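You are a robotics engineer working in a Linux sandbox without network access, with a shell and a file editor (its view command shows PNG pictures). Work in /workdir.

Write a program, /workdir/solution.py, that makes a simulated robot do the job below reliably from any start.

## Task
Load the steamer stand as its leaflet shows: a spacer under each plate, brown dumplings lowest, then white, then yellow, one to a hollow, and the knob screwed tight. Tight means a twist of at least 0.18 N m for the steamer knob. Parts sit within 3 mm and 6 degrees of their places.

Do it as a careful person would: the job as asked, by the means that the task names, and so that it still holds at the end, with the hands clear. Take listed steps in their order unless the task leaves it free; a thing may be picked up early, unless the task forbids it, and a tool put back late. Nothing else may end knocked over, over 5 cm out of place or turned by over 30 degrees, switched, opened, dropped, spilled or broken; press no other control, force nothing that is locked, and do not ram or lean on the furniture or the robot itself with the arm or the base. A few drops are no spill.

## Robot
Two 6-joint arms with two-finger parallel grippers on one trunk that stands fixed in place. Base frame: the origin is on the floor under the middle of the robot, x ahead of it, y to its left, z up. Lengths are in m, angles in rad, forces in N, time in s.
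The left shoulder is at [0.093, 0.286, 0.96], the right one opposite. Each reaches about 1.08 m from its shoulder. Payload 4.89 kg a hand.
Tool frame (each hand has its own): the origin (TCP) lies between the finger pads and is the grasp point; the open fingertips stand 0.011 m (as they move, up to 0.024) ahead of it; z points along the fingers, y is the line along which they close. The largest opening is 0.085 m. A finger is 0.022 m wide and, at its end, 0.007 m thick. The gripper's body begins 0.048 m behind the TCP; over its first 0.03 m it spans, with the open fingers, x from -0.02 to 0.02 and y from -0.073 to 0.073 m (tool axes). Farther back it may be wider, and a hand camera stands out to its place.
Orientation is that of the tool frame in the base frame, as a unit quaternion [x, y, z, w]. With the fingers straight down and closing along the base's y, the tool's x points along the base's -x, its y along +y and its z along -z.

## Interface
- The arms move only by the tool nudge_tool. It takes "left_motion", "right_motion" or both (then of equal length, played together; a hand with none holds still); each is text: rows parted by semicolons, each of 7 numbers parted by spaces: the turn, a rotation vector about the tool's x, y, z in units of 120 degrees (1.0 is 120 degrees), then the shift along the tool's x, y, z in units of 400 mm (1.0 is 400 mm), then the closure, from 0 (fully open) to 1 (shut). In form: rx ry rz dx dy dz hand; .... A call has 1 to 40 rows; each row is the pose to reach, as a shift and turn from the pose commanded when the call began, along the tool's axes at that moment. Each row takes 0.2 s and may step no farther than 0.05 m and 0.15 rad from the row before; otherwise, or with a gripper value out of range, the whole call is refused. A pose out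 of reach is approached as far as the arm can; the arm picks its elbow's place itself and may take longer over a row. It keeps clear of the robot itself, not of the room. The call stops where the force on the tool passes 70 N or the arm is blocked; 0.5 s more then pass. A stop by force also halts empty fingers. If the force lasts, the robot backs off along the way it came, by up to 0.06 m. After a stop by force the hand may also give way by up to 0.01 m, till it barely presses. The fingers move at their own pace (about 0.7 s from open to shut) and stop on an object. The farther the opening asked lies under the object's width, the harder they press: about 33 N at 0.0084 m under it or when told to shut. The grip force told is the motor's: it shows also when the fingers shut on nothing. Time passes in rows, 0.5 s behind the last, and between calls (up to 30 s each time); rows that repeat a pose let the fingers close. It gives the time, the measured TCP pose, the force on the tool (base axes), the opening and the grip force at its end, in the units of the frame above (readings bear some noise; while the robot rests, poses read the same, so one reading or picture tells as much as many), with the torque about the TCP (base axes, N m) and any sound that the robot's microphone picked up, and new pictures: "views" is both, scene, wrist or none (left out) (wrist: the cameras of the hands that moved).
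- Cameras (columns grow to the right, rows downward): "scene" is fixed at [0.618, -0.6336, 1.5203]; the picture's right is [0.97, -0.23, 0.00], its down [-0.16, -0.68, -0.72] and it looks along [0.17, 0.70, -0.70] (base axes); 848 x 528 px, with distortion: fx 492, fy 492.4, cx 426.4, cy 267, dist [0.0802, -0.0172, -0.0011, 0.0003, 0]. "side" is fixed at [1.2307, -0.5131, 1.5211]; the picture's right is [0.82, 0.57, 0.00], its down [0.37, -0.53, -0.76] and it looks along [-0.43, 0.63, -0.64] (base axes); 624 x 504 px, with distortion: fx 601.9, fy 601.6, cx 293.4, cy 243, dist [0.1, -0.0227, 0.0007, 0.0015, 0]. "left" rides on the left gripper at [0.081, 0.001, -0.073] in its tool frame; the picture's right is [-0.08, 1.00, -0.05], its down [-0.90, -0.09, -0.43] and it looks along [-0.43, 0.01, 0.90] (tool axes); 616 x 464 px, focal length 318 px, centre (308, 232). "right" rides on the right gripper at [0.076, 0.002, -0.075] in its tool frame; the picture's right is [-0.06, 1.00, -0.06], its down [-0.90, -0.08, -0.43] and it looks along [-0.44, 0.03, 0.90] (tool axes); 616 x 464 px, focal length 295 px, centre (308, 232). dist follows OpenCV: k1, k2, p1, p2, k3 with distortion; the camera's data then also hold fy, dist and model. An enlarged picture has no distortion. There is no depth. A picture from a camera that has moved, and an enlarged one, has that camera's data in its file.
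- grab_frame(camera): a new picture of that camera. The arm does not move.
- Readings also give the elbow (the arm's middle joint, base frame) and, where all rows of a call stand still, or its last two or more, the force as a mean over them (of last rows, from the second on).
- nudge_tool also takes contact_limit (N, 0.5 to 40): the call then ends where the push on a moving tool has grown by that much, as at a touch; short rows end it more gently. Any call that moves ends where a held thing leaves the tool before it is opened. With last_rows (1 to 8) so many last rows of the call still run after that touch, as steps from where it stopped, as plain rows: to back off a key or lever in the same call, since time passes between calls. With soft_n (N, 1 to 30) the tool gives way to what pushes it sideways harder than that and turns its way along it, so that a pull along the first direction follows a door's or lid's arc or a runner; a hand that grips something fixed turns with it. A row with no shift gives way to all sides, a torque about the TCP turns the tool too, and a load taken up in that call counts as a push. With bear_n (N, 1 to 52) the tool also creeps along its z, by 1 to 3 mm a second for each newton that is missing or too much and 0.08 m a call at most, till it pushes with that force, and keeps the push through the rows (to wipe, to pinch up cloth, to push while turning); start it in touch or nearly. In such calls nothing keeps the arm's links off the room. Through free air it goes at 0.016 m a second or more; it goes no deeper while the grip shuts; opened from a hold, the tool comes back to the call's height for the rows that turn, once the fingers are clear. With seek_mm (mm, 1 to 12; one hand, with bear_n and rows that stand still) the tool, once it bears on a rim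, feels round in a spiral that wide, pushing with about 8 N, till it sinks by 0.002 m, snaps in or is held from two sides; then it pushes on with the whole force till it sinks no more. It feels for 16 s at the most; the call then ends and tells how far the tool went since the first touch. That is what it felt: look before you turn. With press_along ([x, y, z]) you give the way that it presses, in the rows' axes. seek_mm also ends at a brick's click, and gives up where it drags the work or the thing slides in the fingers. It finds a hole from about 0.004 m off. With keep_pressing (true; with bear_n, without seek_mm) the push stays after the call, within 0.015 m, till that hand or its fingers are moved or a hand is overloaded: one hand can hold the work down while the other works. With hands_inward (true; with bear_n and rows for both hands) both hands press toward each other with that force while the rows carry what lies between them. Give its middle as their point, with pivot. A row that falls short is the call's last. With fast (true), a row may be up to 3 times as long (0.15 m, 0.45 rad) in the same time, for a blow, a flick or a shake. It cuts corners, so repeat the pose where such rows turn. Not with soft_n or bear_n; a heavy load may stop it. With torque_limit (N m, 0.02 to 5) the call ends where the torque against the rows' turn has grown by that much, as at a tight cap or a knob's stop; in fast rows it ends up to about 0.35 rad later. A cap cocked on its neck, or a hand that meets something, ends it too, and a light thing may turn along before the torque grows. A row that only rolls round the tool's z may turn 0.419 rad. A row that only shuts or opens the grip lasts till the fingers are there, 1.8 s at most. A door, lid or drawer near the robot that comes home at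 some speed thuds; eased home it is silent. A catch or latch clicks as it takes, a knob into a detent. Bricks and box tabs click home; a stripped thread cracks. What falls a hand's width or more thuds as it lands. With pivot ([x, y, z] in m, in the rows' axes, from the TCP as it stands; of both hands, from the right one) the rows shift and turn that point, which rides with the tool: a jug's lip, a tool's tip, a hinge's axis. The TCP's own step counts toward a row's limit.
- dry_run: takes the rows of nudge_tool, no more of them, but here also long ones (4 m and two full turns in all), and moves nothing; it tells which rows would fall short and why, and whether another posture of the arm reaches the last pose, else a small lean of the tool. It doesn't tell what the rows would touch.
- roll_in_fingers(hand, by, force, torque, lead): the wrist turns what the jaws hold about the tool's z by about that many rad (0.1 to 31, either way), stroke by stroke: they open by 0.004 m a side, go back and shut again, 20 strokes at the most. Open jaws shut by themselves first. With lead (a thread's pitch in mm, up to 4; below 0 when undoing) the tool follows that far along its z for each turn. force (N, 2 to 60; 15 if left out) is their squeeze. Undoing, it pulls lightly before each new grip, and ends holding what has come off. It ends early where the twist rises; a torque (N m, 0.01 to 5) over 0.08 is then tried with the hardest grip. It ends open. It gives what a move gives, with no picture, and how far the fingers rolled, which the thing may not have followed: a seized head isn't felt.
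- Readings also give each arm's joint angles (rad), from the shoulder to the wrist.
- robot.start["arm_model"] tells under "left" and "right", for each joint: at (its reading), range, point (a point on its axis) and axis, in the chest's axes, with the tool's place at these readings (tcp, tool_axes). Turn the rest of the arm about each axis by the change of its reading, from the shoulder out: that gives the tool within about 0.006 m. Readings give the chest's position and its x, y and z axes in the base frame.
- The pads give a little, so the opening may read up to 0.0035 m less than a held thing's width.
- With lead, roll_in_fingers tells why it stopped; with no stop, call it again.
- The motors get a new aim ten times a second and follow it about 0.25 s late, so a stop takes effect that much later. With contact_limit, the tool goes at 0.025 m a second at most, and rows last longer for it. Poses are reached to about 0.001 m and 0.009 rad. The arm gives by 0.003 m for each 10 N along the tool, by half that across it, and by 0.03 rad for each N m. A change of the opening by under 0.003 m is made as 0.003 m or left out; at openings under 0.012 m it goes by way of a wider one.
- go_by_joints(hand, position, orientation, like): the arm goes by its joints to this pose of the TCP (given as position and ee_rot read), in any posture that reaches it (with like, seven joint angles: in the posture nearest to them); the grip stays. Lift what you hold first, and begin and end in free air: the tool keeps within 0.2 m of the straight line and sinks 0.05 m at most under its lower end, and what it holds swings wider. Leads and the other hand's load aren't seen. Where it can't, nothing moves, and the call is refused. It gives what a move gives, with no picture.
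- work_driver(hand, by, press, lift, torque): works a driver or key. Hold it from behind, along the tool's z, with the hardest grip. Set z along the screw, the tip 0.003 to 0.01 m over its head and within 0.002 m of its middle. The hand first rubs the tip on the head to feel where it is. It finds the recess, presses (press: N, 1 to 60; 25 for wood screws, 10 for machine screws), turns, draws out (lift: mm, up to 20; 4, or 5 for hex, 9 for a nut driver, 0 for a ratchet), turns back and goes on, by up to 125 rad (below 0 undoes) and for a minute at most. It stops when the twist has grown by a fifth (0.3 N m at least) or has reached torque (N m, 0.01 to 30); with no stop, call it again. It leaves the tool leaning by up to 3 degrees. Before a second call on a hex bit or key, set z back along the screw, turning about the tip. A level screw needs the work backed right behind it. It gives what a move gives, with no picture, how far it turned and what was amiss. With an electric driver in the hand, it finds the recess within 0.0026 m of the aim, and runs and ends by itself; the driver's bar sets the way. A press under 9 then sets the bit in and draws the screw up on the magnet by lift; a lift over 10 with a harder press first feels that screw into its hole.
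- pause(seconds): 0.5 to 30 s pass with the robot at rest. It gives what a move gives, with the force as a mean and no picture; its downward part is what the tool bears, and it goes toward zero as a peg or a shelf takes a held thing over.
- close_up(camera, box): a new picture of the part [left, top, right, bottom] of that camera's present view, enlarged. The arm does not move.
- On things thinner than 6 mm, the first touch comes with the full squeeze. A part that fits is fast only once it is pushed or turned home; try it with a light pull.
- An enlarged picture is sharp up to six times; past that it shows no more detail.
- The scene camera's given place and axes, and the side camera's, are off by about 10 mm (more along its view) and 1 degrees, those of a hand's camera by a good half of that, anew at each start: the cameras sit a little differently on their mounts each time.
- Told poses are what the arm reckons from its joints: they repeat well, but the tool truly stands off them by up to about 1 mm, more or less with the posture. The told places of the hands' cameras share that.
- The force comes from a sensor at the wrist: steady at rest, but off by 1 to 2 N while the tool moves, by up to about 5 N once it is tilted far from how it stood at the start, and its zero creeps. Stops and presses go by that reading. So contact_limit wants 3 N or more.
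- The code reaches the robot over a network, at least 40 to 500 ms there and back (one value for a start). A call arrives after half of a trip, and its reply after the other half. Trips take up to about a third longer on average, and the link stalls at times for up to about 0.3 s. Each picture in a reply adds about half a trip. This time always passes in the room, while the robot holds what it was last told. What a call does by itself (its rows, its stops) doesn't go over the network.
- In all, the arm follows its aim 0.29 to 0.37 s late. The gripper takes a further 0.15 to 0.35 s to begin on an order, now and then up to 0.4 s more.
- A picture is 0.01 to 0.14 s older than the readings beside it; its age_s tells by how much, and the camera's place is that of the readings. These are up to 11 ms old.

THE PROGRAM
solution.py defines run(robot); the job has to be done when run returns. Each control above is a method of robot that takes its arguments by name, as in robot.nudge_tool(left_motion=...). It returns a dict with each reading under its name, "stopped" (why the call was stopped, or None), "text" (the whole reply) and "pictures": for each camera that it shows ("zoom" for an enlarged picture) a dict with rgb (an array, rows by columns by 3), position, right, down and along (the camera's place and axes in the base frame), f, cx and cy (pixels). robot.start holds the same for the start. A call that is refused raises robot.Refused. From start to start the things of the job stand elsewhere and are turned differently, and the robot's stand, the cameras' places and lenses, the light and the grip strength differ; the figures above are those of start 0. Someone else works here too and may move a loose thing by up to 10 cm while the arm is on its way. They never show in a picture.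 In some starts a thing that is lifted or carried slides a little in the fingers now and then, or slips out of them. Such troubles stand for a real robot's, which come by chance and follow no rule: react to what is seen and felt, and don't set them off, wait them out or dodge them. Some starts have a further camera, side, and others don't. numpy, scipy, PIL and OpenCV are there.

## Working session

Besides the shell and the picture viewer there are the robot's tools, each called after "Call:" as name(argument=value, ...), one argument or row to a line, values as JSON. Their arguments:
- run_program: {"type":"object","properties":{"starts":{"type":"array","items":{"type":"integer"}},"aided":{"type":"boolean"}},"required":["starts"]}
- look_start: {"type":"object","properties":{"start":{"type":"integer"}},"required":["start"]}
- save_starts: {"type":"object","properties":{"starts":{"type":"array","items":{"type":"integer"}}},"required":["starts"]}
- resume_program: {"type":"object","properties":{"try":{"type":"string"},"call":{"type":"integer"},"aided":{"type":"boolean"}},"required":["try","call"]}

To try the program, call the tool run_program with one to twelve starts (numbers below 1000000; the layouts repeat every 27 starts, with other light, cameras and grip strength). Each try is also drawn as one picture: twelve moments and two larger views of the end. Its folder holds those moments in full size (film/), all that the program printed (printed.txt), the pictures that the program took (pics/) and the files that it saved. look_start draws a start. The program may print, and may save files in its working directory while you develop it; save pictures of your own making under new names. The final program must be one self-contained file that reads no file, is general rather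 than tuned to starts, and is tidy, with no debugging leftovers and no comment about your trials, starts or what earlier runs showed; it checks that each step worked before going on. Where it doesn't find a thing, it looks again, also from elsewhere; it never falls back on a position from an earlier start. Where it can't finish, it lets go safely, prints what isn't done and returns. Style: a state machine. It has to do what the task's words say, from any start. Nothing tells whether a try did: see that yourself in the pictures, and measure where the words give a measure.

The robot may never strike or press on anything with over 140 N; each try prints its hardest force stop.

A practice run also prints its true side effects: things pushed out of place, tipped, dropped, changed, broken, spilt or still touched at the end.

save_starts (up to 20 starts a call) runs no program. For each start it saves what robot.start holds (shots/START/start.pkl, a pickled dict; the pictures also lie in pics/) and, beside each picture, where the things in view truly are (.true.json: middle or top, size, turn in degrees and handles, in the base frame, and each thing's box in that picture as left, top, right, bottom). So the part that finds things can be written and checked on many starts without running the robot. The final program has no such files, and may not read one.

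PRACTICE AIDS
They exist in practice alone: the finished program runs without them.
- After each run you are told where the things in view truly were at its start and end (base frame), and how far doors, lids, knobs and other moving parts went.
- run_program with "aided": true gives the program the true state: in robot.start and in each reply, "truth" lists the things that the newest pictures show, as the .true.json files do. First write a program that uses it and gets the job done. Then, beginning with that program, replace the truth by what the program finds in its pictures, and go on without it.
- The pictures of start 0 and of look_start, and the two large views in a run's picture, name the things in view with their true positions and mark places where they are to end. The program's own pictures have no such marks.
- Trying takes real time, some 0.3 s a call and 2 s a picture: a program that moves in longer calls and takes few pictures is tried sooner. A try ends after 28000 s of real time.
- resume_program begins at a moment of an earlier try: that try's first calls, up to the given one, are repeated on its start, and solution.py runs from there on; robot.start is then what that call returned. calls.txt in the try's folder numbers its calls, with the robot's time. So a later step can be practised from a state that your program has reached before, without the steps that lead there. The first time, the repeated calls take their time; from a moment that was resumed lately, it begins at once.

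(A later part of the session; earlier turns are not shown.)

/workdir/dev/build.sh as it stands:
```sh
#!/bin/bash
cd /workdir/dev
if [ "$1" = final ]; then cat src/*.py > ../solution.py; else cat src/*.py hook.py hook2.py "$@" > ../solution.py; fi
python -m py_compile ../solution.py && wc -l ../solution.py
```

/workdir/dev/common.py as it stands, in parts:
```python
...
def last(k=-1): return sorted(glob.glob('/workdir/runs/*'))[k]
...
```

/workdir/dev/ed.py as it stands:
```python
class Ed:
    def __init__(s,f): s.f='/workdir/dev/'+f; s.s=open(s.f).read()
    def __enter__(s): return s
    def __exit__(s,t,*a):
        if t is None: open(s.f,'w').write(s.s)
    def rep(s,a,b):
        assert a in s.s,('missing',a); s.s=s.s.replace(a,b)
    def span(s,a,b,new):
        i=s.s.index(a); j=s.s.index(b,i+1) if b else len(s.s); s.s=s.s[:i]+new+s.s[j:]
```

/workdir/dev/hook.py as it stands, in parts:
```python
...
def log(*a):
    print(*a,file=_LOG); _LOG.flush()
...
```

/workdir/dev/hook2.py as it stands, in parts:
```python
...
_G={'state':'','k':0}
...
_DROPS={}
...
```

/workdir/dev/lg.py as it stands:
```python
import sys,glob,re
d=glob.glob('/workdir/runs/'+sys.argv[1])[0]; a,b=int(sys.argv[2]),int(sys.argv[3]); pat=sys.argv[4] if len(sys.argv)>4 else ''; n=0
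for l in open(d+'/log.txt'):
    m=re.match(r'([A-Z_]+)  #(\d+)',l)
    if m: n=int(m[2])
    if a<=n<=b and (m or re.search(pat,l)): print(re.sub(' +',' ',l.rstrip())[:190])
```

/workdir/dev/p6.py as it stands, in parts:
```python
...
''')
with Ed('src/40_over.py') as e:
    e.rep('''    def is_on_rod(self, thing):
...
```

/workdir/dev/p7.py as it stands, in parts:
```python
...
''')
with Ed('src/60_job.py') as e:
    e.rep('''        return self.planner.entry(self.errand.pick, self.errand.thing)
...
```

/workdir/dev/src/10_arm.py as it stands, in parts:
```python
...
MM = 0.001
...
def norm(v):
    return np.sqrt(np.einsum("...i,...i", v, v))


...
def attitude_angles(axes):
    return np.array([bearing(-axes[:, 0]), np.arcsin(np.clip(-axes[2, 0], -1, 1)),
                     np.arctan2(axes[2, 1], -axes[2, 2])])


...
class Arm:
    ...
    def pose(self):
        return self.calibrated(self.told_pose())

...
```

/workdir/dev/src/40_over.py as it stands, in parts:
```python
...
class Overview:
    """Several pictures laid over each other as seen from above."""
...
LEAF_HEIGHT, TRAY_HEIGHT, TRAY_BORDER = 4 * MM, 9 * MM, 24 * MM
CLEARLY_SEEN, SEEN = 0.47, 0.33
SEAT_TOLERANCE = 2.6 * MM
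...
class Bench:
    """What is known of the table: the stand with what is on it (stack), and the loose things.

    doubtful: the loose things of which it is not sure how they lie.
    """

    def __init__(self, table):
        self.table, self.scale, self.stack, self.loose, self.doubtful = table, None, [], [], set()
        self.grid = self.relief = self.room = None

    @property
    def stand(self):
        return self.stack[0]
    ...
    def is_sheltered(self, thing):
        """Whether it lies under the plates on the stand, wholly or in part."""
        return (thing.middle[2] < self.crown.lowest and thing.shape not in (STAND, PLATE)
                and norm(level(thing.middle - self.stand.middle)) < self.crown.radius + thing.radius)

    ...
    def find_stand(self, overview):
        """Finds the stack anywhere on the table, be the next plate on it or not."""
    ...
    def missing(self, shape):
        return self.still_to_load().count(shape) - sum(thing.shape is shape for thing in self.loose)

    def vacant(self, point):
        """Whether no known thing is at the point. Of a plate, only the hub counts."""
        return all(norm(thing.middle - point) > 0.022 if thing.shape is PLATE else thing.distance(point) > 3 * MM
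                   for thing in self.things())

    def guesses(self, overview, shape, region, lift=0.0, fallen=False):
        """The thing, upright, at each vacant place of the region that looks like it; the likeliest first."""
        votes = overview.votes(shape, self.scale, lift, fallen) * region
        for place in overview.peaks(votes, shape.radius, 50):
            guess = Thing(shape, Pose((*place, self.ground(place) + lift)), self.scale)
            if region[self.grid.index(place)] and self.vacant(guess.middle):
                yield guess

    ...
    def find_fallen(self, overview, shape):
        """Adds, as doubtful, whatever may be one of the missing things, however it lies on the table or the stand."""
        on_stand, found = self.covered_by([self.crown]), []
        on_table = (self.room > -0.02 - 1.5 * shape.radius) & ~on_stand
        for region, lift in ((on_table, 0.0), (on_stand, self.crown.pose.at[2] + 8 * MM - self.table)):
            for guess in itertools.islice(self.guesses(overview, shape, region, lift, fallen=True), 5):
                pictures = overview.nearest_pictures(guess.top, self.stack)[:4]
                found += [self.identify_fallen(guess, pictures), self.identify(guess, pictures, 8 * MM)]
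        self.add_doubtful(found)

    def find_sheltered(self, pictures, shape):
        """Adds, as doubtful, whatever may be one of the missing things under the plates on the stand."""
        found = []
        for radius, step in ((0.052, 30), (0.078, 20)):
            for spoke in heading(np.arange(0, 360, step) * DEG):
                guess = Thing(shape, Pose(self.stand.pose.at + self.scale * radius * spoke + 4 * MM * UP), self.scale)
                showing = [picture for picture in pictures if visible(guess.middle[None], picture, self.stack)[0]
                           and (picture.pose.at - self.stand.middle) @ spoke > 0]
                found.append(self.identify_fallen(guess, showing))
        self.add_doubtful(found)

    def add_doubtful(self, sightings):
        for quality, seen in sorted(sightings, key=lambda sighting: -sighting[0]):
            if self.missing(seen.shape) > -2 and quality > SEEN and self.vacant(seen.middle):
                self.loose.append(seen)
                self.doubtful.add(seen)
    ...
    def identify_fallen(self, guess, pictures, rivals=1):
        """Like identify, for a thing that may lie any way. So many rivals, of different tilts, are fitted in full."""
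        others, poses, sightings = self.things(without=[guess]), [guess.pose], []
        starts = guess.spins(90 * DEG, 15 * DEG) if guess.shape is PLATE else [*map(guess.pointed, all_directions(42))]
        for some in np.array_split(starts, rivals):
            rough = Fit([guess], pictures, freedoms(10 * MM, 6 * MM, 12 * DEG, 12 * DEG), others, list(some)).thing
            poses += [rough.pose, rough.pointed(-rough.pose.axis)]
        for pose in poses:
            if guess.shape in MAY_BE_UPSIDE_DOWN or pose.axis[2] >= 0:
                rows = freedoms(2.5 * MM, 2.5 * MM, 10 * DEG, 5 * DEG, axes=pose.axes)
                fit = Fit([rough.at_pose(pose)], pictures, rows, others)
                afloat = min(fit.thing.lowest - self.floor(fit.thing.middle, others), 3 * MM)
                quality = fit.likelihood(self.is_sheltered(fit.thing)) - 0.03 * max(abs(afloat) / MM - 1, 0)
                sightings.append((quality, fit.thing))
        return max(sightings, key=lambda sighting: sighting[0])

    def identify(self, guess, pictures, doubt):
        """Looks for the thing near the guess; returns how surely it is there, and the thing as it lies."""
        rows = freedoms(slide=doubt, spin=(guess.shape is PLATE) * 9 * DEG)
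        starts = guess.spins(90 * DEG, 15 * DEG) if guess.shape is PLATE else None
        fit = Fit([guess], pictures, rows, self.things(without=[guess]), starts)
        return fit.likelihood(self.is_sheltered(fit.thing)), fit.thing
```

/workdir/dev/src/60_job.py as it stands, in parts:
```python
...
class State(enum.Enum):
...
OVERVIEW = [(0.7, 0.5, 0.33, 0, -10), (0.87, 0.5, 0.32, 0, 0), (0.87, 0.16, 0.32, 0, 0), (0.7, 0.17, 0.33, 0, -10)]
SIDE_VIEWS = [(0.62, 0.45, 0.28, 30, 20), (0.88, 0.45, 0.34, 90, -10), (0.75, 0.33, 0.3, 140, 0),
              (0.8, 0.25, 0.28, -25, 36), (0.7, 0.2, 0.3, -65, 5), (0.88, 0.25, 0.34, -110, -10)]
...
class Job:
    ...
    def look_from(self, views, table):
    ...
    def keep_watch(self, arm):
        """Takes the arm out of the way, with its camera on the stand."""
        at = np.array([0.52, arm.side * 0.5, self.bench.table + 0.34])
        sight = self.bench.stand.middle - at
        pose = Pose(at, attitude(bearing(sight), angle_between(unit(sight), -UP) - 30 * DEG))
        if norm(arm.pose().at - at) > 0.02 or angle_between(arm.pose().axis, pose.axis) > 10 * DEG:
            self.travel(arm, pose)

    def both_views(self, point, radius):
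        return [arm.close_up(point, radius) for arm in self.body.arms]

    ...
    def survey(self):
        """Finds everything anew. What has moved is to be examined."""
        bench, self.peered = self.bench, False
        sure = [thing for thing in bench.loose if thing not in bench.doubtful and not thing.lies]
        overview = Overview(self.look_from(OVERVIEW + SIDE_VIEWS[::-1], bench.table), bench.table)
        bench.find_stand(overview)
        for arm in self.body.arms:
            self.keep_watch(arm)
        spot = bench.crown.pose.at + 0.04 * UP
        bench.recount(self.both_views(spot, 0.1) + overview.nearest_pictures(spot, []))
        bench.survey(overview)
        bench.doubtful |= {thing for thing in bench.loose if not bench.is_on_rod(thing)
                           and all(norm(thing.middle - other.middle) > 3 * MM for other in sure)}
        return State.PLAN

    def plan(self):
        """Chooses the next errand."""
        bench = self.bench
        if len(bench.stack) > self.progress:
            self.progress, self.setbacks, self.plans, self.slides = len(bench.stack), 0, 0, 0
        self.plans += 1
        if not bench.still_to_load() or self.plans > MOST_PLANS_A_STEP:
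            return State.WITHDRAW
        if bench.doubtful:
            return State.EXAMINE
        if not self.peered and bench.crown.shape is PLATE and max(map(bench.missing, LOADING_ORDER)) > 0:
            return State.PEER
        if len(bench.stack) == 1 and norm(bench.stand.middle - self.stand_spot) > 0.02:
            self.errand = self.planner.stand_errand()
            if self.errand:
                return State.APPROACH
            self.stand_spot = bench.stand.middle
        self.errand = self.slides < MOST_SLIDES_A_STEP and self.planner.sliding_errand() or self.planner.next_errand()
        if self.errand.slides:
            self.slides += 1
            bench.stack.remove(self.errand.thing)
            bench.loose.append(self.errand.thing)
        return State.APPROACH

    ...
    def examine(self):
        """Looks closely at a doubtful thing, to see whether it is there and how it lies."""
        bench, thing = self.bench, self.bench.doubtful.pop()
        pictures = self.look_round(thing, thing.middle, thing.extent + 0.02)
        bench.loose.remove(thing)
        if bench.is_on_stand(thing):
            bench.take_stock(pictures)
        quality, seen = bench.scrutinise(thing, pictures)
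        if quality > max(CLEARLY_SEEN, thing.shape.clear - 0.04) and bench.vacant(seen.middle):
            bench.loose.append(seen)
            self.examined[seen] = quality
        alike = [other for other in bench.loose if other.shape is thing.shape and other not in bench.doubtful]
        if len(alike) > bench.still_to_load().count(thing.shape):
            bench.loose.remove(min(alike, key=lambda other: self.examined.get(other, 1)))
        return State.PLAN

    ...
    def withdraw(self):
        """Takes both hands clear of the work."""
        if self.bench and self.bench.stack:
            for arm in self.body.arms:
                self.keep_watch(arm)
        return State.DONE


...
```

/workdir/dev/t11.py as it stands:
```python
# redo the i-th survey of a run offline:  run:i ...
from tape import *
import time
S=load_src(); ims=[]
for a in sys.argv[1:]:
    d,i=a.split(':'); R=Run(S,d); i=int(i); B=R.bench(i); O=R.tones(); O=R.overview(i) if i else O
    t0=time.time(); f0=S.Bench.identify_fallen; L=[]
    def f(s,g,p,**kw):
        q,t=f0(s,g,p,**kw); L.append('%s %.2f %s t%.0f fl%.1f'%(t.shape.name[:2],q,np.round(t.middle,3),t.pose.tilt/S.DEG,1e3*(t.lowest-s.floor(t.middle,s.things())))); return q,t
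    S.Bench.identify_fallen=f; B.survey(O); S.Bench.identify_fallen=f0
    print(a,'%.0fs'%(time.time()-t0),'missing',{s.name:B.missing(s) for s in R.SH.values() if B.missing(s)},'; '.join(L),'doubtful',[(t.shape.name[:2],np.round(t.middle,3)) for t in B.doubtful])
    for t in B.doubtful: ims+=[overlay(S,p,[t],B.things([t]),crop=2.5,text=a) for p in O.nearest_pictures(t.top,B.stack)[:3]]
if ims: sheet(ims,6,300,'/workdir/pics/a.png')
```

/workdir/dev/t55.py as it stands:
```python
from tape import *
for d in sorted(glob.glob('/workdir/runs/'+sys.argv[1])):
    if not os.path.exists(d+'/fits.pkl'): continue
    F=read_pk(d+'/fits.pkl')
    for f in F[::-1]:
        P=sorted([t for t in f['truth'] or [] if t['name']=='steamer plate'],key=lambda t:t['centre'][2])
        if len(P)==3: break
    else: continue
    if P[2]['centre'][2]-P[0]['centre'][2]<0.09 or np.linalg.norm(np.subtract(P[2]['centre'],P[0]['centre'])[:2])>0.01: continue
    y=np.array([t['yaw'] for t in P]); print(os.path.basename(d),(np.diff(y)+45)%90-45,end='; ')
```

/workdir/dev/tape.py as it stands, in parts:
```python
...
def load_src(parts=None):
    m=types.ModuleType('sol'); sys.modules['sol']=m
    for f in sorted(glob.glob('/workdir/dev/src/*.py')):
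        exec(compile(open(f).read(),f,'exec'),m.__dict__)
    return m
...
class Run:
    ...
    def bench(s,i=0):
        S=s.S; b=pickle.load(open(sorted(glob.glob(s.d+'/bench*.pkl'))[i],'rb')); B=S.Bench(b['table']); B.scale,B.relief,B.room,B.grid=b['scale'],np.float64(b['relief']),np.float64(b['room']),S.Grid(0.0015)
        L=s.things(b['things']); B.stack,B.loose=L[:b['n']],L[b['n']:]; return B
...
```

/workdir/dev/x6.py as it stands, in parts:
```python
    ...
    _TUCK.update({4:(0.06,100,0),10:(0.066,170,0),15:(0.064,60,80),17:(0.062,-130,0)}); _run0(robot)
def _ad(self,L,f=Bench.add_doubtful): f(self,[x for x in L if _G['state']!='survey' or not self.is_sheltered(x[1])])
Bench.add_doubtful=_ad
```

```bash
cd /workdir/dev; python - <<'E'
from ed import *
if 'GLIMPSED' not in open('src/40_over.py').read():
  with Ed('src/40_over.py') as e:
    e.rep("CLEARLY_SEEN, SEEN = 0.47, 0.33","CLEARLY_SEEN, SEEN, GLIMPSED = 0.47, 0.33, 0.18")
    e.rep('''    doubtful: the loose things of which it is not sure how they lie.
''','''    doubtful: the loose things of which it is not sure how they lie; blanks: where close looks found nothing.
''')
    e.rep('''        self.table, self.scale, self.stack, self.loose, self.doubtful = table, None, [], [], set()
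        self.grid = self.relief = self.room = None
''','''        self.table, self.stack, self.loose, self.doubtful, self.blanks = table, [], [], set(), []
        self.scale = self.grid = self.relief = self.room = None
''')
    e.rep('''            for guess in itertools.islice(self.guesses(overview, shape, region, lift, fallen=True), 5):
''','''            guesses = self.guesses(overview, shape, region, lift, fallen=True)
            for guess in itertools.islice(guesses, 5 + len(self.blanks) // 2):
''')
    e.rep('''self.identify(guess, pictures, 8 * MM)]
        self.add_doubtful(found)''','''self.identify(guess, pictures, 8 * MM)]
        self.add_doubtful(found, GLIMPSED)''')
    e.rep('''                found.append(self.identify_fallen(guess, showing))
        self.add_doubtful(found)

    def add_doubtful(self, sightings):
        for quality, seen in sorted(sightings, key=lambda sighting: -sighting[0]):
            if self.missing(seen.shape) > -2 and quality > SEEN and self.vacant(seen.middle):
''','''                found.append(self.identify_fallen(guess, showing, rivals=1 if shape.soft else 3))
        self.add_doubtful(found, SEEN)

    def add_doubtful(self, sightings, least):
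        """Adds the best few sightings of more than the least quality. Those at the blanks come last."""
        def rank(sighting):
            return sum(norm(sighting[1].middle - blank) < 0.015 for blank in self.blanks) - sighting[0]

        for quality, seen in sorted(sightings, key=rank):
            if self.missing(seen.shape) > -2 and quality > least and self.vacant(seen.middle):
''')
    e.rep('''                sightings.append((quality, fit.thing))
''','''                sightings.append((quality if afloat > -7 * MM else 0.0, fit.thing))
''')
  with Ed('src/60_job.py') as e:
    e.rep('''            self.progress, self.setbacks, self.plans, self.slides = len(bench.stack), 0, 0, 0
''','''            self.progress, self.setbacks, self.plans, self.slides, bench.blanks = len(bench.stack), 0, 0, 0, []
''')
    e.rep('''            self.examined[seen] = quality
''','''            self.examined[seen] = quality
        else:
            bench.blanks.append(thing.middle)
''')
  with Ed('x6.py') as e:
    e.rep("def _ad(self,L,f=Bench.add_doubtful): f(self,[x for x in L if _G['state']!='survey' or not self.is_sheltered(x[1])])","def _ad(self,L,least,f=Bench.add_doubtful): f(self,[x for x in L if _G['state']!='survey' or not self.is_sheltered(x[1])],least)")
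E
awk 'length>120' src/*.py; python t11.py 051_start61:3 051_start61:4 051_start61:5 051_start61:8 032_start21:1 032_start26:2 033_start29:1 2>&1 | sed 's/  */ /g; s/missing.*doubtful//; s/array//g' | cut -c1-220
cd ../runs; grep -h "scrutinised" 03[2-9]*/log.txt 04*/log.txt 05*/log.txt | awk '{s=$2; for(i=1;i<=NF;i++) if($i ~ /^q[-0-9]/) q=substr($i,2); a[s]=a[s] " " q} END{for(k in a) print k, a[k]}' | while read k r; do echo $k $(echo $r | tr ' ' '\n' | sort -n | awk '$1>0.3 && $1<0.72' | tr '\n' ' '); done
```

```text
051_start61:3 25s  [('sp', ([ 0.903, -0.087, 0.75 ])), ('sp', ([ 0.605, -0.113, 0.755])), ('sp', ([ 0.851, -0.088, 0.751]))]
051_start61:4 23s  [('sp', ([ 0.83 , -0.046, 0.754])), ('sp', ([ 0.804, -0.068, 0.761])), ('sp', ([ 0.605, -0.113, 0.755]))]
051_start61:5 23s  [('sp', ([ 0.604, -0.113, 0.755])), ('sp', ([ 0.803, -0.068, 0.759])), ('sp', ([1.235, 0.233, 0.751]))]
051_start61:8 24s  [('sp', ([0.66 , 0.045, 0.842])), ('sp', ([ 0.896, -0.071, 0.754])), ('sp', ([ 0.872, -0.306, 0.754]))]
032_start21:1 23s  [('sp', ([ 0.733, -0.579, 0.745])), ('sp', ([ 0.74 , -0.462, 0.756])), ('sp', ([ 0.798, -0.46 , 0.757]))]
032_start26:2 24s  [('sp', ([0.671, 0.063, 0.791])), ('sp', ([0.766, 0.012, 0.792])), ('sp', ([1.04 , 0.392, 0.763]))]
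033_start29:1 24s  [('sp', ([1.067, 0.168, 0.745])), ('sp', ([0.922, 0.315, 0.745])), ('sp', ([ 0.682, -0.352, 0.742]))]
spacer 0.31 0.32 0.33 0.33 0.36 0.36 0.36 0.36 0.36 0.37 0.37 0.38 0.38 0.39 0.39 0.44 0.63
brown 0.40 0.42 0.42 0.44 0.44 0.49 0.66
yellow 0.32 0.33 0.36
white 0.32 0.33 0.39 0.40 0.40 0.41 0.41 0.42 0.51 0.55
plate 0.61 0.61 0.61 0.61 0.61 0.62 0.62 0.62 0.63 0.64 0.64 0.65 0.66 0.70
knob 0.56
log('
```

```bash
cd /workdir/dev; cat > x9.py <<'E'

_run0=run
def run(robot):
    _DROPS.update({1:0.05,7:0.03,13:0.07,19:0.05}); log('drops',_DROPS); _run0(robot)
E
./build.sh x9.py
```

```text
2288 ../solution.py
```

Call:
run_program(
  starts=[61,85,86,87],
  aided=true,
)

```text
start 61: the program ran to its end; ended at 1861 s after 1386 calls; force stops 0; side effects: ds saffron0 on the floor; ds knob on the floor; ds stand hangs over the edge; picture: runs/052_start61/film.png
truly, at the start (base frame, m): steamer stand middle [0.961, 0.091, 0.831], turned -47.0 degrees; spacer tube middle [0.611, -0.089, 0.751], turned 47.0 degrees; steamer plate middle [0.744, 0.241, 0.754], turned -40.0 degrees; jaggery dumpling middle [0.878, -0.236, 0.754], turned -32.0 degrees; jaggery dumpling middle [0.754, -0.144, 0.754], turned 70.0 degrees; jaggery dumpling middle [0.832, -0.199, 0.754], turned -62.0 degrees; jaggery dumpling middle [0.741, -0.255, 0.754], turned -141.0 degrees; spacer tube middle [0.829, 0.073, 0.751], turned 173.0 degrees; steamer plate middle [0.723, 0.454, 0.754], turned -59.0 degrees; rice dumpling middle [0.877, -0.104, 0.758], turned 63.0 degrees; rice dumpling middle [0.808, -0.146, 0.758], turned -125.0 degrees; rice dumpling middle [0.832, -0.076, 0.758], turned 24.0 degrees; rice dumpling middle [0.87, -0.293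, 0.758], turned -9.0 degrees; spacer tube middle [0.626, -0.186, 0.751], turned 95.0 degrees; steamer plate middle [0.915, 0.365, 0.754], turned -65.0 degrees; saffron dumpling middle [0.773, -0.07, 0.761], turned 37.0 degrees
truly, at the end (base frame, m): steamer stand middle [0.736, 0.226, 0.82], turned -29.0 degrees; spacer tube middle [0.717, 0.162, 0.806], turned 0.0 degrees; steamer plate middle [0.739, 0.235, 0.822], turned -50.0 degrees; jaggery dumpling middle [0.759, 0.219, 0.756], turned 7.0 degrees; jaggery dumpling middle [0.858, 0.094, 0.75], turned 127.0 degrees; jaggery dumpling middle [0.693, 0.246, 0.75], turned 172.0 degrees; jaggery dumpling middle [0.726, 0.224, 0.75], turned 84.0 degrees; spacer tube middle [0.746, 0.26, 0.827], turned 12.0 degrees; steamer plate middle [0.724, 0.186, 0.812], turned -63.0 degrees; rice dumpling middle [0.695, 0.304, 0.754], turned 168.0 degrees; rice dumpling middle [0.875, 0.334, 0.754], turned 112.0 degrees; rice dumpling middle [0.766, 0.268, 0.754], turned -66.0 degrees; rice dumpling middle [0.728, 0.287, 0.753], turned -125.0 degrees; spacer tube middle [0.732, 0.211, 0.816], turned 145.0 degrees; steamer plate middle [0.753, 0.284, 0.832], turned -172.0 degrees; saffron dumpling middle [0.714, 1.033, 0.013], turned -24.0 degrees
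carry: the spacer is not in the fingers
carry: the spacer is not in the fingers
carry: the spacer is not in the fingers
carry: the knob is not in the fingers
plan: no loose knob is seen
survey: the stand is not seen
survey: the stand is not seen
survey: the stand is not seen
survey: the stand is not seen
Not done: the knob is not tight; still to load: knob.

start 85: the program ran to its end; ended at 3026 s after 1547 calls; force stops 0; side effects: ds spacer2 on the floor; ds knob went on too early; picture: runs/052_start85/film.png
truly, at the start (base frame, m): steamer stand middle [0.794, 0.045, 0.836], turned -5.0 degrees; spacer tube middle [0.887, -0.045, 0.759], turned -166.0 degrees; steamer plate middle [0.805, 0.275, 0.762], turned 61.0 degrees; jaggery dumpling middle [0.76, -0.13, 0.762], turned -172.0 degrees; jaggery dumpling middle [0.812, -0.135, 0.762], turned -1.0 degrees; jaggery dumpling middle [0.781, -0.308, 0.762], turned 101.0 degrees; jaggery dumpling middle [0.876, -0.107, 0.762], turned 166.0 degrees; spacer tube middle [0.667, -0.024, 0.759], turned -100.0 degrees; steamer plate middle [0.804, 0.521, 0.762], turned -52.0 degrees; rice dumpling middle [0.748, -0.173, 0.766], turned -145.0 degrees; rice dumpling middle [0.819, -0.201, 0.767], turned 64.0 degrees; rice dumpling middle [0.753, -0.269, 0.766], turned -161.0 degrees; rice dumpling middle [0.883, -0.221, 0.767], turned 173.0 degrees; spacer tube middle [0.664, -0.075, 0.759], turned 96.0 degrees; steamer plate middle [1.028, 0.296, 0.762], turned -16.0 degrees; saffron dumpling middle [0.807, -0.265, 0.769], turned -122.0 degrees
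truly, at the end (base frame, m): steamer stand middle [0.785, 0.001, 0.836], turned -6.0 degrees; spacer tube middle [0.785, 0.001, 0.821], turned -3.0 degrees; steamer plate middle [0.785, 0.001, 0.846], turned 1.0 degrees; jaggery dumpling middle [0.744, 0.0, 0.795], turned -171.0 degrees; jaggery dumpling middle [0.786, -0.039, 0.795], turned 90.0 degrees; jaggery dumpling middle [0.785, 0.042, 0.795], turned -124.0 degrees; jaggery dumpling middle [0.825, 0.002, 0.795], turned 107.0 degrees; spacer tube middle [0.785, 0.001, 0.77], turned -92.0 degrees; steamer plate middle [0.785, 0.001, 0.795], turned -89.0 degrees; rice dumpling middle [0.786, -0.038, 0.849], turned -100.0 degrees; rice dumpling middle [0.746, 0.001, 0.849], turned 79.0 degrees; rice dumpling middle [0.785, 0.041, 0.849], turned -85.0 degrees; rice dumpling middle [0.825, 0.002, 0.849], turned -172.0 degrees; spacer tube middle [0.971, 1.122, 0.017], turned 130.0 degrees; steamer plate middle [1.028, 0.296, 0.762], turned -16.0 degrees; saffron dumpling middle [0.807, -0.265, 0.769], turned -122.0 degrees
carry: the spacer is not in the fingers
grasp: the brown dumpling is no longer before the hand
carry: the spacer is not in the fingers
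plan: no loose spacer is seen
plan: no loose spacer is seen
plan: no loose spacer is seen
plan: no arm can take a spacer
plan: no loose spacer is seen
plan: no loose spacer is seen
Not done: the knob is not tight; still to load: spacer, plate, yellow dumpling, yellow dumpling, yellow dumpling, yellow dumpling, knob.

start 86: the program ran to its end; ended at 2365 s after 1164 calls; force stops 0; side effects: none; picture: runs/052_start86/film.png
truly, at the start (base frame, m): steamer stand middle [0.82, 0.221, 0.822], turned -104.0 degrees; spacer tube middle [0.729, 0.195, 0.745], turned 73.0 degrees; steamer plate middle [0.683, 0.423, 0.748], turned -44.0 degrees; jaggery dumpling middle [0.935, -0.115, 0.748], turned -40.0 degrees; jaggery dumpling middle [0.882, 0.014, 0.748], turned 127.0 degrees; jaggery dumpling middle [0.923, -0.04, 0.748], turned -74.0 degrees; jaggery dumpling middle [0.879, -0.13, 0.748], turned -6.0 degrees; spacer tube middle [0.924, -0.194, 0.745], turned 4.0 degrees; steamer plate middle [0.652, 0.704, 0.748], turned -68.0 degrees; rice dumpling middle [0.827, 0.035, 0.753], turned 172.0 degrees; rice dumpling middle [0.832, -0.026, 0.753], turned -35.0 degrees; rice dumpling middle [0.813, -0.073, 0.753], turned 58.0 degrees; rice dumpling middle [0.808, -0.153, 0.753], turned 103.0 degrees; spacer tube middle [0.679, 0.289, 0.745], turned 179.0 degrees; steamer plate middle [0.966, 0.576, 0.748], turned -83.0 degrees; saffron dumpling middle [0.873, 0.071, 0.755], turned 161.0 degrees
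truly, at the end (base frame, m): steamer stand middle [0.658, 0.118, 0.822], turned -169.0 degrees; spacer tube middle [0.658, 0.117, 0.756], turned 20.0 degrees; steamer plate middle [0.658, 0.118, 0.781], turned -126.0 degrees; jaggery dumpling middle [0.691, 0.093, 0.78], turned 73.0 degrees; jaggery dumpling middle [0.625, 0.141, 0.78], turned 76.0 degrees; jaggery dumpling middle [0.634, 0.086, 0.78], turned -81.0 degrees; jaggery dumpling middle [0.682, 0.15, 0.78], turned -102.0 degrees; spacer tube middle [0.658, 0.118, 0.856], turned 8.0 degrees; steamer plate middle [0.659, 0.118, 0.831], turned -126.0 degrees; rice dumpling middle [0.635, 0.085, 0.834], turned 75.0 degrees; rice dumpling middle [0.691, 0.094, 0.834], turned -85.0 degrees; rice dumpling middle [0.626, 0.14, 0.834], turned 52.0 degrees; rice dumpling middle [0.682, 0.151, 0.834], turned 112.0 degrees; spacer tube middle [0.658, 0.118, 0.806], turned -44.0 degrees; steamer plate middle [0.658, 0.118, 0.881], turned -116.0 degrees; saffron dumpling middle [0.642, 0.08, 0.887], turned 105.0 degrees
carry: the spacer is not in the fingers
carry: the spacer is not in the fingers
plan: no loose spacer is seen
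carry: the spacer is not in the fingers
carry: the knob is not in the fingers
Done: the stand is loaded and the knob is tight.

start 87: the program ran to its end; ended at 3732 s after 2141 calls; force stops 0; side effects: ds knob on the floor; picture: runs/052_start87/film.png
truly, at the start (base frame, m): steamer stand middle [0.812, 0.062, 0.837], turned -8.0 degrees; spacer tube middle [0.641, -0.221, 0.751], turned -73.0 degrees; steamer plate middle [0.712, 0.226, 0.754], turned -47.0 degrees; jaggery dumpling middle [0.805, -0.141, 0.754], turned -172.0 degrees; jaggery dumpling middle [0.8, -0.198, 0.754], turned 21.0 degrees; jaggery dumpling middle [0.851, -0.24, 0.754], turned -11.0 degrees; jaggery dumpling middle [0.86, -0.135, 0.754], turned -59.0 degrees; spacer tube middle [0.619, -0.118, 0.751], turned -133.0 degrees; steamer plate middle [0.663, 0.421, 0.754], turned -50.0 degrees; rice dumpling middle [0.801, -0.247, 0.759], turned 155.0 degrees; rice dumpling middle [0.927, -0.191, 0.759], turned -49.0 degrees; rice dumpling middle [0.879, -0.185, 0.759], turned 15.0 degrees; rice dumpling middle [0.874, -0.317, 0.759], turned 153.0 degrees; spacer tube middle [0.682, -0.03, 0.751], turned 44.0 degrees; steamer plate middle [0.871, 0.32, 0.754], turned -45.0 degrees; saffron dumpling middle [0.929, -0.132, 0.761], turned -75.0 degrees
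truly, at the end (base frame, m): steamer stand middle [0.754, 0.045, 0.837], turned -9.0 degrees; spacer tube middle [0.754, 0.045, 0.82], turned -57.0 degrees; steamer plate middle [0.754, 0.046, 0.848], turned -91.0 degrees; jaggery dumpling middle [0.753, 0.091, 0.791], turned 143.0 degrees; jaggery dumpling middle [0.798, 0.046, 0.791], turned -85.0 degrees; jaggery dumpling middle [0.708, 0.045, 0.791], turned 35.0 degrees; jaggery dumpling middle [0.754, 0.0, 0.791], turned -73.0 degrees; spacer tube middle [0.753, 0.045, 0.764], turned -152.0 degrees; steamer plate middle [0.754, 0.046, 0.792], turned -90.0 degrees; rice dumpling middle [0.799, 0.045, 0.851], turned -145.0 degrees; rice dumpling middle [0.709, 0.047, 0.851], turned -19.0 degrees; rice dumpling middle [0.755, 0.092, 0.851], turned 58.0 degrees; rice dumpling middle [0.753, 0.001, 0.851], turned 123.0 degrees; spacer tube middle [0.753, 0.046, 0.876], turned -3.0 degrees; steamer plate middle [0.754, 0.046, 0.904], turned -90.0 degrees; saffron dumpling middle [0.754, 0.0, 0.91], turned -121.0 degrees
carry: the spacer is not in the fingers
carry: the spacer is not in the fingers
plan: no arm can take a spacer
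plan: no arm can take a spacer
carry: the spacer is not in the fingers
carry: the knob is not in the fingers
plan: no loose knob is seen
plan: no loose knob is seen
plan: no loose knob is seen
plan: no loose knob is seen
plan: no loose knob is seen
Not done: the knob is not tight; still to load: knob.
```

```bash
cd /workdir/dev; n=$(grep -n "knob is not in the fingers" ../runs/052_start61/log.txt | head -1 | cut -d: -f1); tail -n +$n ../runs/052_start61/log.txt | grep -v -E "fit[0-9]+ (knob|yellow)" | sed 's/  */ /g' | cut -c1-140 | head -60
```

```text
tail: invalid number of lines: ‘+’
```

View /workdir/runs/052_start61/film.png

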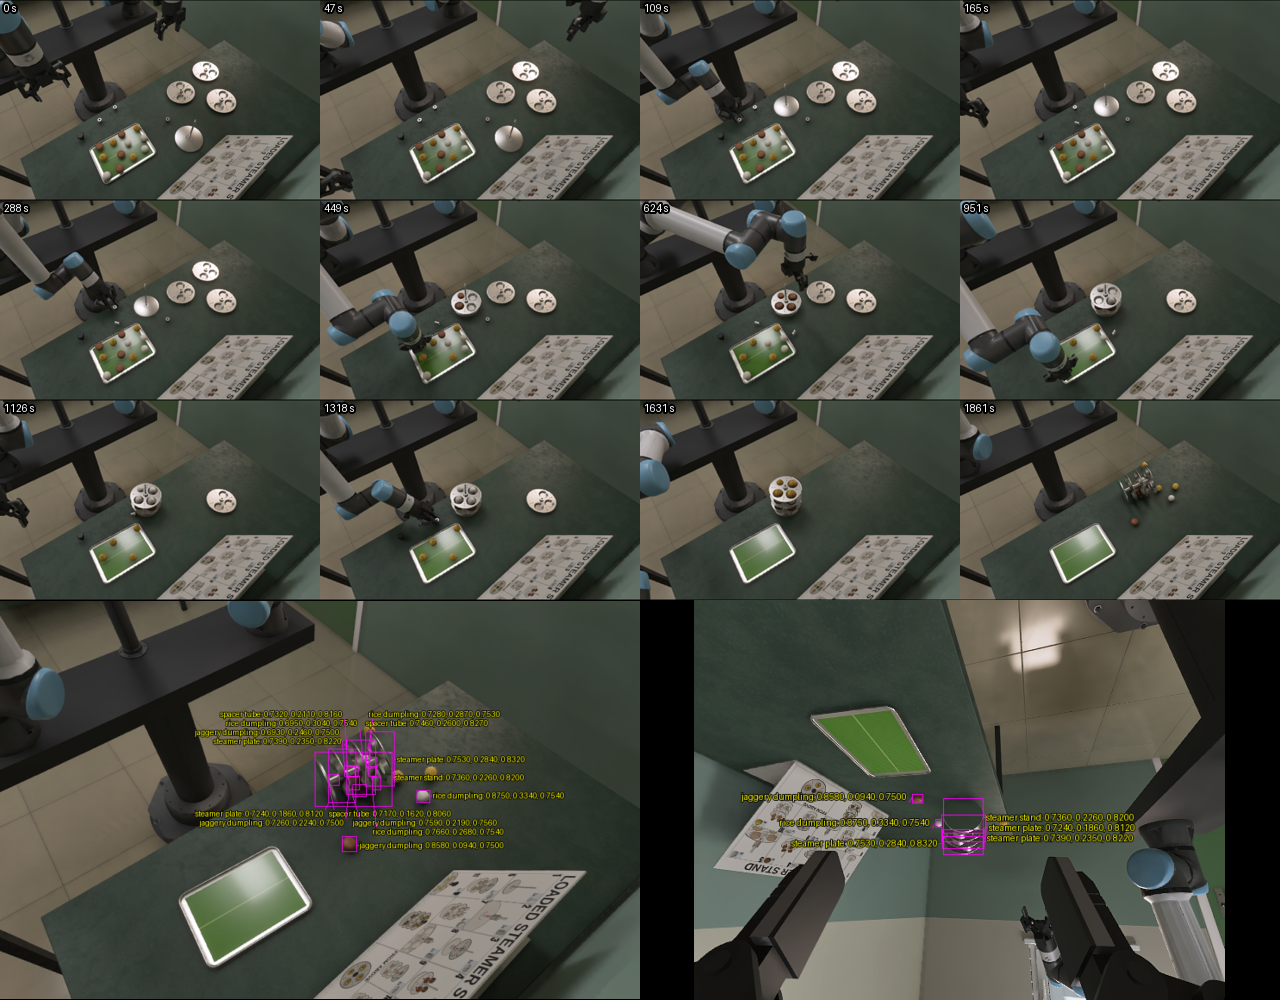

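```bash
cd /workdir/dev; ls -la ../runs/052_start61/{log.txt,tape.pkl,fits.pkl,bench*}; ls ../runs/052_start61 | wc -l; tail -5 ../runs/052_start61/log.txt | cut -c1-150; awk '$2>1625 && $2<1800 {k=substr($4,1,1); if(k==p){n++}else{if(p)printf "%s:%s%d@%s ", s, p, n, t; p=k;n=1;s=$1;t=int($2)}}' ../runs/052_start61/calls.txt; ls ../runs/052_start61/pics | grep png | sort -n | tail -3;  ls ../runs/052_start61 | grep '^f' | sort -V | tail -4; for s in 85 86 87; do ls -la ../runs/052_start$s/{log.txt,tape.pkl,fits.pkl}; done
```

```text
-rw-r--r-- 1 agent agent 2979873 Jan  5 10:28 ../runs/052_start61/bench0065.pkl
-rw-r--r-- 1 agent agent 2980243 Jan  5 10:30 ../runs/052_start61/bench0171.pkl
-rw-r--r-- 1 agent agent 2980240 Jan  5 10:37 ../runs/052_start61/bench0471.pkl
-rw-r--r-- 1 agent agent 2980240 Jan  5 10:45 ../runs/052_start61/bench0834.pkl
-rw-r--r-- 1 agent agent 2979876 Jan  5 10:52 ../runs/052_start61/bench1165.pkl
-rw-r--r-- 1 agent agent 2979689 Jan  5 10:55 ../runs/052_start61/bench1234.pkl
-rw-r--r-- 1 agent agent 2979689 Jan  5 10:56 ../runs/052_start61/bench1284.pkl
-rw-r--r-- 1 agent agent 2979689 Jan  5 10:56 ../runs/052_start61/bench1334.pkl
-rw-r--r-- 1 agent agent 2979689 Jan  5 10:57 ../runs/052_start61/bench1384.pkl
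-rw-r--r-- 1 agent agent 7234718 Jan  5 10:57 ../runs/052_start61/fits.pkl
-rw-r--r-- 1 agent agent  116611 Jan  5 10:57 ../runs/052_start61/log.txt
-rw-r--r-- 1 agent agent 4984490 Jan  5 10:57 ../runs/052_start61/tape.pkl
1090
  fit1071 stand+18 q=0.16 at [ 1.0243 -0.0296  0.8307] moved [328.8 -74.7   0. ] tilt 0.0 
  fit1072 stand+18 q=0.12 at [0.5419 0.6308 0.8307] moved [-153.6  585.7    0. ] tilt 0.0 
  !! Setback('the stand is not seen')
RECOVER  #1384 t=1845.8
WITHDRAW  #1384 t=1845.8
1166:n1@1631 1167:c1@1631 1168:n1@1634 1169:c1@1634 1170:n2@1643 1172:c1@1648 1173:n1@1651 1174:c1@1651 1175:n1@1654 1176:c1@1654 1177:n1@1657 1178:c1@1657 1179:n1@1660 1180:c1@1660 1181:n1@1663 1182:c1@1663 1183:n1@1666 1184:c1@1666 1185:n1@1700 1186:g4@1700 1190:n1@1703 1191:g4@1703 1195:n1@1706 1196:g4@1706 1200:n1@1708 1201:g4@1708 1205:n1@1713 1206:g4@1713 1210:n1@1716 1211:g4@1716 1215:n1@1719 1216:g4@1719 1220:n1@1725 1221:g4@1725 1225:n1@1727 1226:g4@1727 1230:n1@1731 1231:g4@1731 1235:n1@1738 1236:g4@1738 1240:n1@1741 1241:g4@1741 1245:n1@1744 1246:g4@1744 1250:n1@1747 1251:g4@1747 1255:n1@1751 1256:g4@1751 1260:n1@1754 1261:g4@1754 1265:n1@1757 1266:g4@1757 1270:n1@1763 1271:g4@1763 1275:n1@1765 1276:g4@1766 1280:n1@1769 1281:g4@1769 1285:n1@1777 1286:g4@1777 1290:n1@1779 1291:g4@1779 1295:n1@1782 1296:g4@1782 1300:n1@1785 1301:g4@1785 1305:n1@1789 1306:g4@1789 1310:n1@1792 1311:g4@1792 1315:n1@1795 1442_left.png
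1443_right.png
1444_right.png
f1072_survey_stand.jpg
film
film.png
fits.pkl
-rw-r--r-- 1 agent agent 18606526 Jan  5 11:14 ../runs/052_start85/fits.pkl
-rw-r--r-- 1 agent agent   261848 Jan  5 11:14 ../runs/052_start85/log.txt
-rw-r--r-- 1 agent agent  5590389 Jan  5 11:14 ../runs/052_start85/tape.pkl
-rw-r--r-- 1 agent agent 6908485 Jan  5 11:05 ../runs/052_start86/fits.pkl
-rw-r--r-- 1 agent agent  114337 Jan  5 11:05 ../runs/052_start86/log.txt
-rw-r--r-- 1 agent agent 4464462 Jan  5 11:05 ../runs/052_start86/tape.pkl
-rw-r--r-- 1 agent agent 26704836 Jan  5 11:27 ../runs/052_start87/fits.pkl
-rw-r--r-- 1 agent agent   367230 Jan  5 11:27 ../runs/052_start87/log.txt
-rw-r--r-- 1 agent agent  7729635 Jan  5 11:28 ../runs/052_start87/tape.pkl
```

```bash
cd /workdir/dev; python lg.py 052_start61 1165 1236 '!!|#1' | head -20; cat > t68.py <<'E'
from tape import *
S=load_src(); R=Run(S,'052_start61'); np.set_printoptions(precision=3,suppress=True)
for n,name,kw,r in R.T:
    if name=='nudge_tool' and 1160<n<1196:
        R.body.readings=r; a=R.body.right; b=R.body.left
        print(n,a.pose().at,np.round(S.attitude_angles(a.pose().axes)/S.DEG),b.pose().at,r['stopped'])
    elif 1160<n<1196 and r.get('truth'):
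        print('    ',n,[(x['centre'],x['tilt']) for x in r['truth'] if x['name']=='steamer stand']) if name=='close_up' or n in(1186,1191) else 0
E
python t68.py
```

```text
PLAN #1165 t=1600.6
EXAMINE #1165 t=1600.6
PLAN #1169 t=1634.6
PEER #1169 t=1634.6
PLAN #1184 t=1666.2
 !! Setback('no loose knob is seen')
RECOVER #1184 t=1666.2
SURVEY #1184 t=1666.2
 #1185 nudge_tool t=1700.6: heard: thud, thud, thud, thud
 !! Setback('the stand is not seen')
RECOVER #1234 t=1731.2
SURVEY #1234 t=1731.2
 !! Setback('the stand is not seen')
1162 [ 0.62  -0.45   1.019] [-30.  20.  -0.] [0.52  0.5   1.079] None
1163 [ 0.52  -0.5    1.079] [72. 37. -0.] [0.52  0.5   1.079] None
     1164 [([0.696, 0.045, 0.831], 0)]
     1165 [([0.696, 0.045, 0.831], 0)]
1166 [ 0.921 -0.57   0.858] [-143.   12.    0.] [0.52  0.5   1.079] None
     1167 [([0.696, 0.045, 0.831], 0)]
1168 [ 0.964 -0.563  0.882] [-78.   6.   0.] [0.52  0.5   1.079] None
     1169 [([0.696, 0.045, 0.831], 0)]
1170 [ 0.521 -0.5    1.08 ] [72. 37.  0.] [0.52  0.5   1.079] None
1171 [ 0.52 -0.5   1.08] [72. 37.  0.] [0.801 0.103 0.864] None
     1172 [([0.696, 0.045, 0.831], 0)]
1173 [ 0.52 -0.5   1.08] [72. 37.  0.] [0.759 0.17  0.839] None
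     1174 [([0.696, 0.045, 0.831], 0)]
1175 [ 0.52 -0.5   1.08] [72. 37.  0.] [0.657 0.18  0.839] None
     1176 [([0.696, 0.045, 0.831], 0)]
1177 [ 0.52 -0.5   1.08] [72. 37.  0.] [0.575 0.116 0.839] None
     1178 [([0.696, 0.045, 0.831], 0)]
1179 [ 0.52 -0.5   1.08] [72. 37.  0.] [0.559 0.015 0.839] None
     1180 [([0.696, 0.045, 0.831], 0)]
1181 [ 0.52 -0.5   1.08] [72. 37.  0.] [ 0.617 -0.071  0.839] None
     1182 [([0.696, 0.045, 0.831], 0)]
1183 [ 0.52 -0.5   1.08] [72. 37.  0.] [ 0.683 -0.066  0.839] None
     1184 [([0.696, 0.045, 0.831], 0)]
1185 [ 0.7   -0.5    1.069] [  0. -10.  -0.] [0.7   0.5   1.069] None
     1186 [([0.736, 0.226, 0.82], 78)]
1190 [ 0.87  -0.5    1.059] [ 0. -0.  0.] [0.87  0.5   1.059] None
     1191 [([0.736, 0.226, 0.82], 78)]
1195 [ 0.866 -0.161  1.058] [ 0. -0. -0.] [0.866 0.161 1.059] None
```

```bash
cd /workdir/dev; python - <<'E'
from ed import *
if 'def stand_back' not in open('src/60_job.py').read():
  with Ed('src/60_job.py') as e:
    e.rep('''        overview = Overview(self.look_from(OVERVIEW + SIDE_VIEWS[::-1], bench.table), bench.table)
        bench.find_stand(overview)
        for arm in self.body.arms:
            self.keep_watch(arm)
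''','''        self.stand_back()
        overview = Overview(self.look_from(OVERVIEW + SIDE_VIEWS[::-1], bench.table), bench.table)
        bench.find_stand(overview)
        self.stand_back()
''')
    e.rep('''    def both_views(self, point, radius):
''','''    def stand_back(self):
        for arm in self.body.arms:
            self.keep_watch(arm)

    def both_views(self, point, radius):
''')
    e.rep('''        if self.bench and self.bench.stack:
            for arm in self.body.arms:
                self.keep_watch(arm)
        return State.DONE''','''        if self.bench and self.bench.stack:
            self.stand_back()
        return State.DONE''')
E
python t55.py '05[0-2]*'; n=$(grep -n ^ALIGN ../runs/052_start86/log.txt | tail -1 | cut -d: -f1); sed -n "$((n-32)),$((n+14))p" ../runs/052_start86/log.txt | sed 's/  */ /g' | cut -c1-130 | grep -v "^ fit.*\(brown\|white\|yellow\)"; echo; grep -E "scrutinised|!!" ../runs/052_start87/log.txt | sed 's/  */ /g' | awk '!/q0\.[0-3]|q-/' | head -20; echo;  grep -E "scrutinised|!!" ../runs/052_start85/log.txt | sed 's/  */ /g' | awk '!/q0\.[0-3]|q-/'
```

```text
050_start81 [0. 0.]; 050_start82 [0. 0.]; 050_start83 [0. 0.]; 050_start84 [0. 0.]; 051_start60 [0. 0.]; 052_start86 [ 0. 10.]; 052_start87 [-1.  1.];  fit841 stand+12 q=0.61 at [0.6654 0.1201 0.8221] moved [0.5 0.3 0. ] tilt 0.0 truth: d=[0.4 1.1 0.1] tilt=0
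 gap 17.3 squeeze 27.9 force [0.0, -0.7, 1.2] att [35.1 37.8 -0.2]
THREAD #866 t=1685.5
LOWER #867 t=1688.8
 gap 17.3 squeeze 27.7 force [0.2, -0.5, 0.3] att [35.1 37.8 -0.2]
 placed off by [-0.7 -0.62 0.39] aim [-0.65 -0.46 0.39]
RELEASE #868 t=1691.9
INSPECT #870 t=1695.0
 fit842 stand+13 q=0.59 at [0.6653 0.12 0.8221] moved [-0.1 -0. 0. ] tilt 0.0 truth: d=[0.3 1. 0.1] tilt=0
 fit843 spacer q=0.68 at [0.6644 0.1195 0.8563] moved [-0.9 -0.6 -0. ] tilt 0.0 truth: d=[-0.6 0.5 0.3] tilt=180
 fit844 plate q=0.22 at [0.6717 0.1179 0.8812] moved [ 6.4 -2.2 -0. ] tilt 0.0 
PLAN #874 t=1695.0
 left plate [0.965 0.576 0.748] att [-23. 38. 0.] load cpu 0.1
APPROACH #874 t=1695.0
 fit845 plate q=0.66 at [0.9661 0.576 0.748 ] moved [ 0.8 -0.3 0. ] tilt 0.0 truth: d=[ 0.1 0. -0. ] tilt=0
GRASP #878 t=1710.9
 fit846 plate q=0.61 at [0.9662 0.5758 0.748 ] moved [ 0.2 -0.2 0. ] tilt 0.0 truth: d=[ 0.2 -0.2 -0. ] tilt=0
 fit847 plate q=0.51 at [0.9668 0.5756 0.748 ] moved [ 0.8 -0.5 0. ] tilt 0.0 truth: d=[ 0.8 -0.4 -0. ] tilt=0
 fit848 plate q=0.55 at [0.9662 0.5759 0.748 ] moved [ 0.1 -0.1 0. ] tilt 0.0 truth: d=[ 0.2 -0.1 -0. ] tilt=0
 gap 19.5 squeeze 28.0 force [-1.2, -0.9, 1.4] att [-23.1 37.9 -0.4]
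LIFT #883 t=1719.0
 fit849 plate q=0.35 at [0.9671 0.5761 0.7726] moved [ 0.7 0. -0.2] tilt 0.9 truth: d=[0.1 0.1 0.6] tilt=1
 fit850 plate q=0.57 at [0.9671 0.5761 0.7728] moved [ 0.7 0. -0. ] tilt 0.7 truth: d=[0.1 0.1 0.8] tilt=1
CARRY #886 t=1721.1
 fit851 plate q=0.61 at [0.665 0.1197 0.932 ] moved [ 0.3 -0.2 0.3] tilt 0.0 truth: d=[ 1. -0.3 0. ] tilt=0
 fit852 plate q=0.61 at [0.665 0.1197 0.932 ] moved [ 0.3 -0.3 0.3] tilt 0.1 truth: d=[ 1. -0.3 0. ] tilt=0
 fit853 stand+13 q=0.63 at [0.6654 0.1198 0.8221] moved [ 0.2 -0.3 0. ] tilt 0.0 truth: d=[0.4 0.8 0.1] tilt=0
 gap 18.9 squeeze 28.0 force [-1.1, -1.4, -0.7] att [-8.4 37.8 -0.5]
THREAD #891 t=1727.5
LOWER #892 t=1733.2
 gap 18.9 squeeze 28.2 force [-1.1, -1.3, 0.1] att [-8.4 37.8 -0.5]
 placed off by [-0.1 -0.01 0.59] aim [-0.51 0.05 0.44]
ALIGN #893 t=1735.5
 fit854 plate q=0.60 at [0.6652 0.1198 0.8819] moved [-0.2 0. 0.7] tilt 0.0 truth: d=[ 0.2 -0.2 -0.1] tilt=0
RELEASE #895 t=1735.5
INSPECT #897 t=1740.0
 fit855 stand+14 q=0.60 at [0.665 0.1199 0.8221] moved [-0.4 0.1 0. ] tilt 0.0 truth: d=[-0. 0.9 0.1] tilt=0
 fit856 plate q=0.60 at [0.665 0.1198 0.8812] moved [ 0. -0. 0.] tilt 0.0 truth: d=[ 0. -0.2 0.2] tilt=0
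PLAN #901 t=1740.0
 right yellow dumpling [ 0.785 -0.033 0.754] att [15. -0. 0.] load cpu 3.8
APPROACH #901 t=1740.0
GRASP #905 t=1758.6

 scrutinised spacer q0.75 5 pics tilt 90 truth: d=[ 0.1 -0.1 0.6] tilt=90
 scrutinised spacer q0.79 5 pics tilt 90 truth: d=[ 0. -0.2 0.6] tilt=90
 scrutinised spacer q0.75 6 pics tilt 90 truth: d=[-0. -0.1 0.5] tilt=90
 scrutinised spacer q0.81 5 pics tilt 0 truth: d=[ 0.3 0.1 -2.5] tilt=180
 !! Setback('no arm can take a spacer')
 scrutinised spacer q0.73 5 pics tilt 90 truth: d=[-0.1 -0.4 0.6] tilt=90
 !! Setback('no arm can take a spacer')
 scrutinised knob q0.76 5 pics tilt 75 
 scrutinised spacer q0.73 5 pics tilt 90 truth: d=[-0. -0.3 0.5] tilt=90
 scrutinised spacer q0.75 5 pics tilt 90 truth: d=[ 0.4 -0.2 0.5] tilt=90
 scrutinised spacer q0.80 5 pics tilt 0 truth: d=[0.4 0. 0.4] tilt=180
 scrutinised spacer q0.75 5 pics tilt 90 truth: d=[ 0.3 -0.3 0.6] tilt=90
 scrutinised knob q0.75 5 pics tilt 76 
 scrutinised spacer q0.75 5 pics tilt 90 truth: d=[-0.4 0.5 0.6] tilt=90
 scrutinised spacer q0.76 5 pics tilt 90 truth: d=[-0.1 -0.1 0.5] tilt=90
 scrutinised spacer q0.81 5 pics tilt 0 truth: d=[ 0.9 0.9 -3.6] tilt=180
 scrutinised knob q0.82 5 pics tilt 0 
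 !! Setback('no loose knob is seen')
 !! Setback('no loose knob is seen')
 !! Setback('no loose knob is seen')

 scrutinised spacer q0.45 5 pics tilt 29 
 scrutinised spacer q0.40 5 pics tilt 0 
 !! Setback('the brown dumpling is no longer before the hand')
 scrutinised brown dumpling q0.88 5 pics tilt 0 truth: d=[-0. 0.3 0.3] tilt=0
 scrutinised spacer q0.79 5 pics tilt 90 truth: d=[-0.6 0.4 -0. ] tilt=90
 scrutinised spacer q0.40 5 pics tilt 0 
 scrutinised spacer q0.91 5 pics tilt 0 truth: d=[ 0.3 -0.3 0.4] tilt=180
 !! Setback('no loose spacer is seen')
 !! Setback('no loose spacer is seen')
 scrutinised spacer q0.47 5 pics tilt 70 
 !! Setback('no loose spacer is seen')
 scrutinised spacer q0.73 5 pics tilt 18 truth: d=[ -8.9 -37.2 10.5] tilt=180
 !! Setback('no arm can take a spacer')
 !! Setback('no loose spacer is seen')
 !! Setback('no loose spacer is seen')
```

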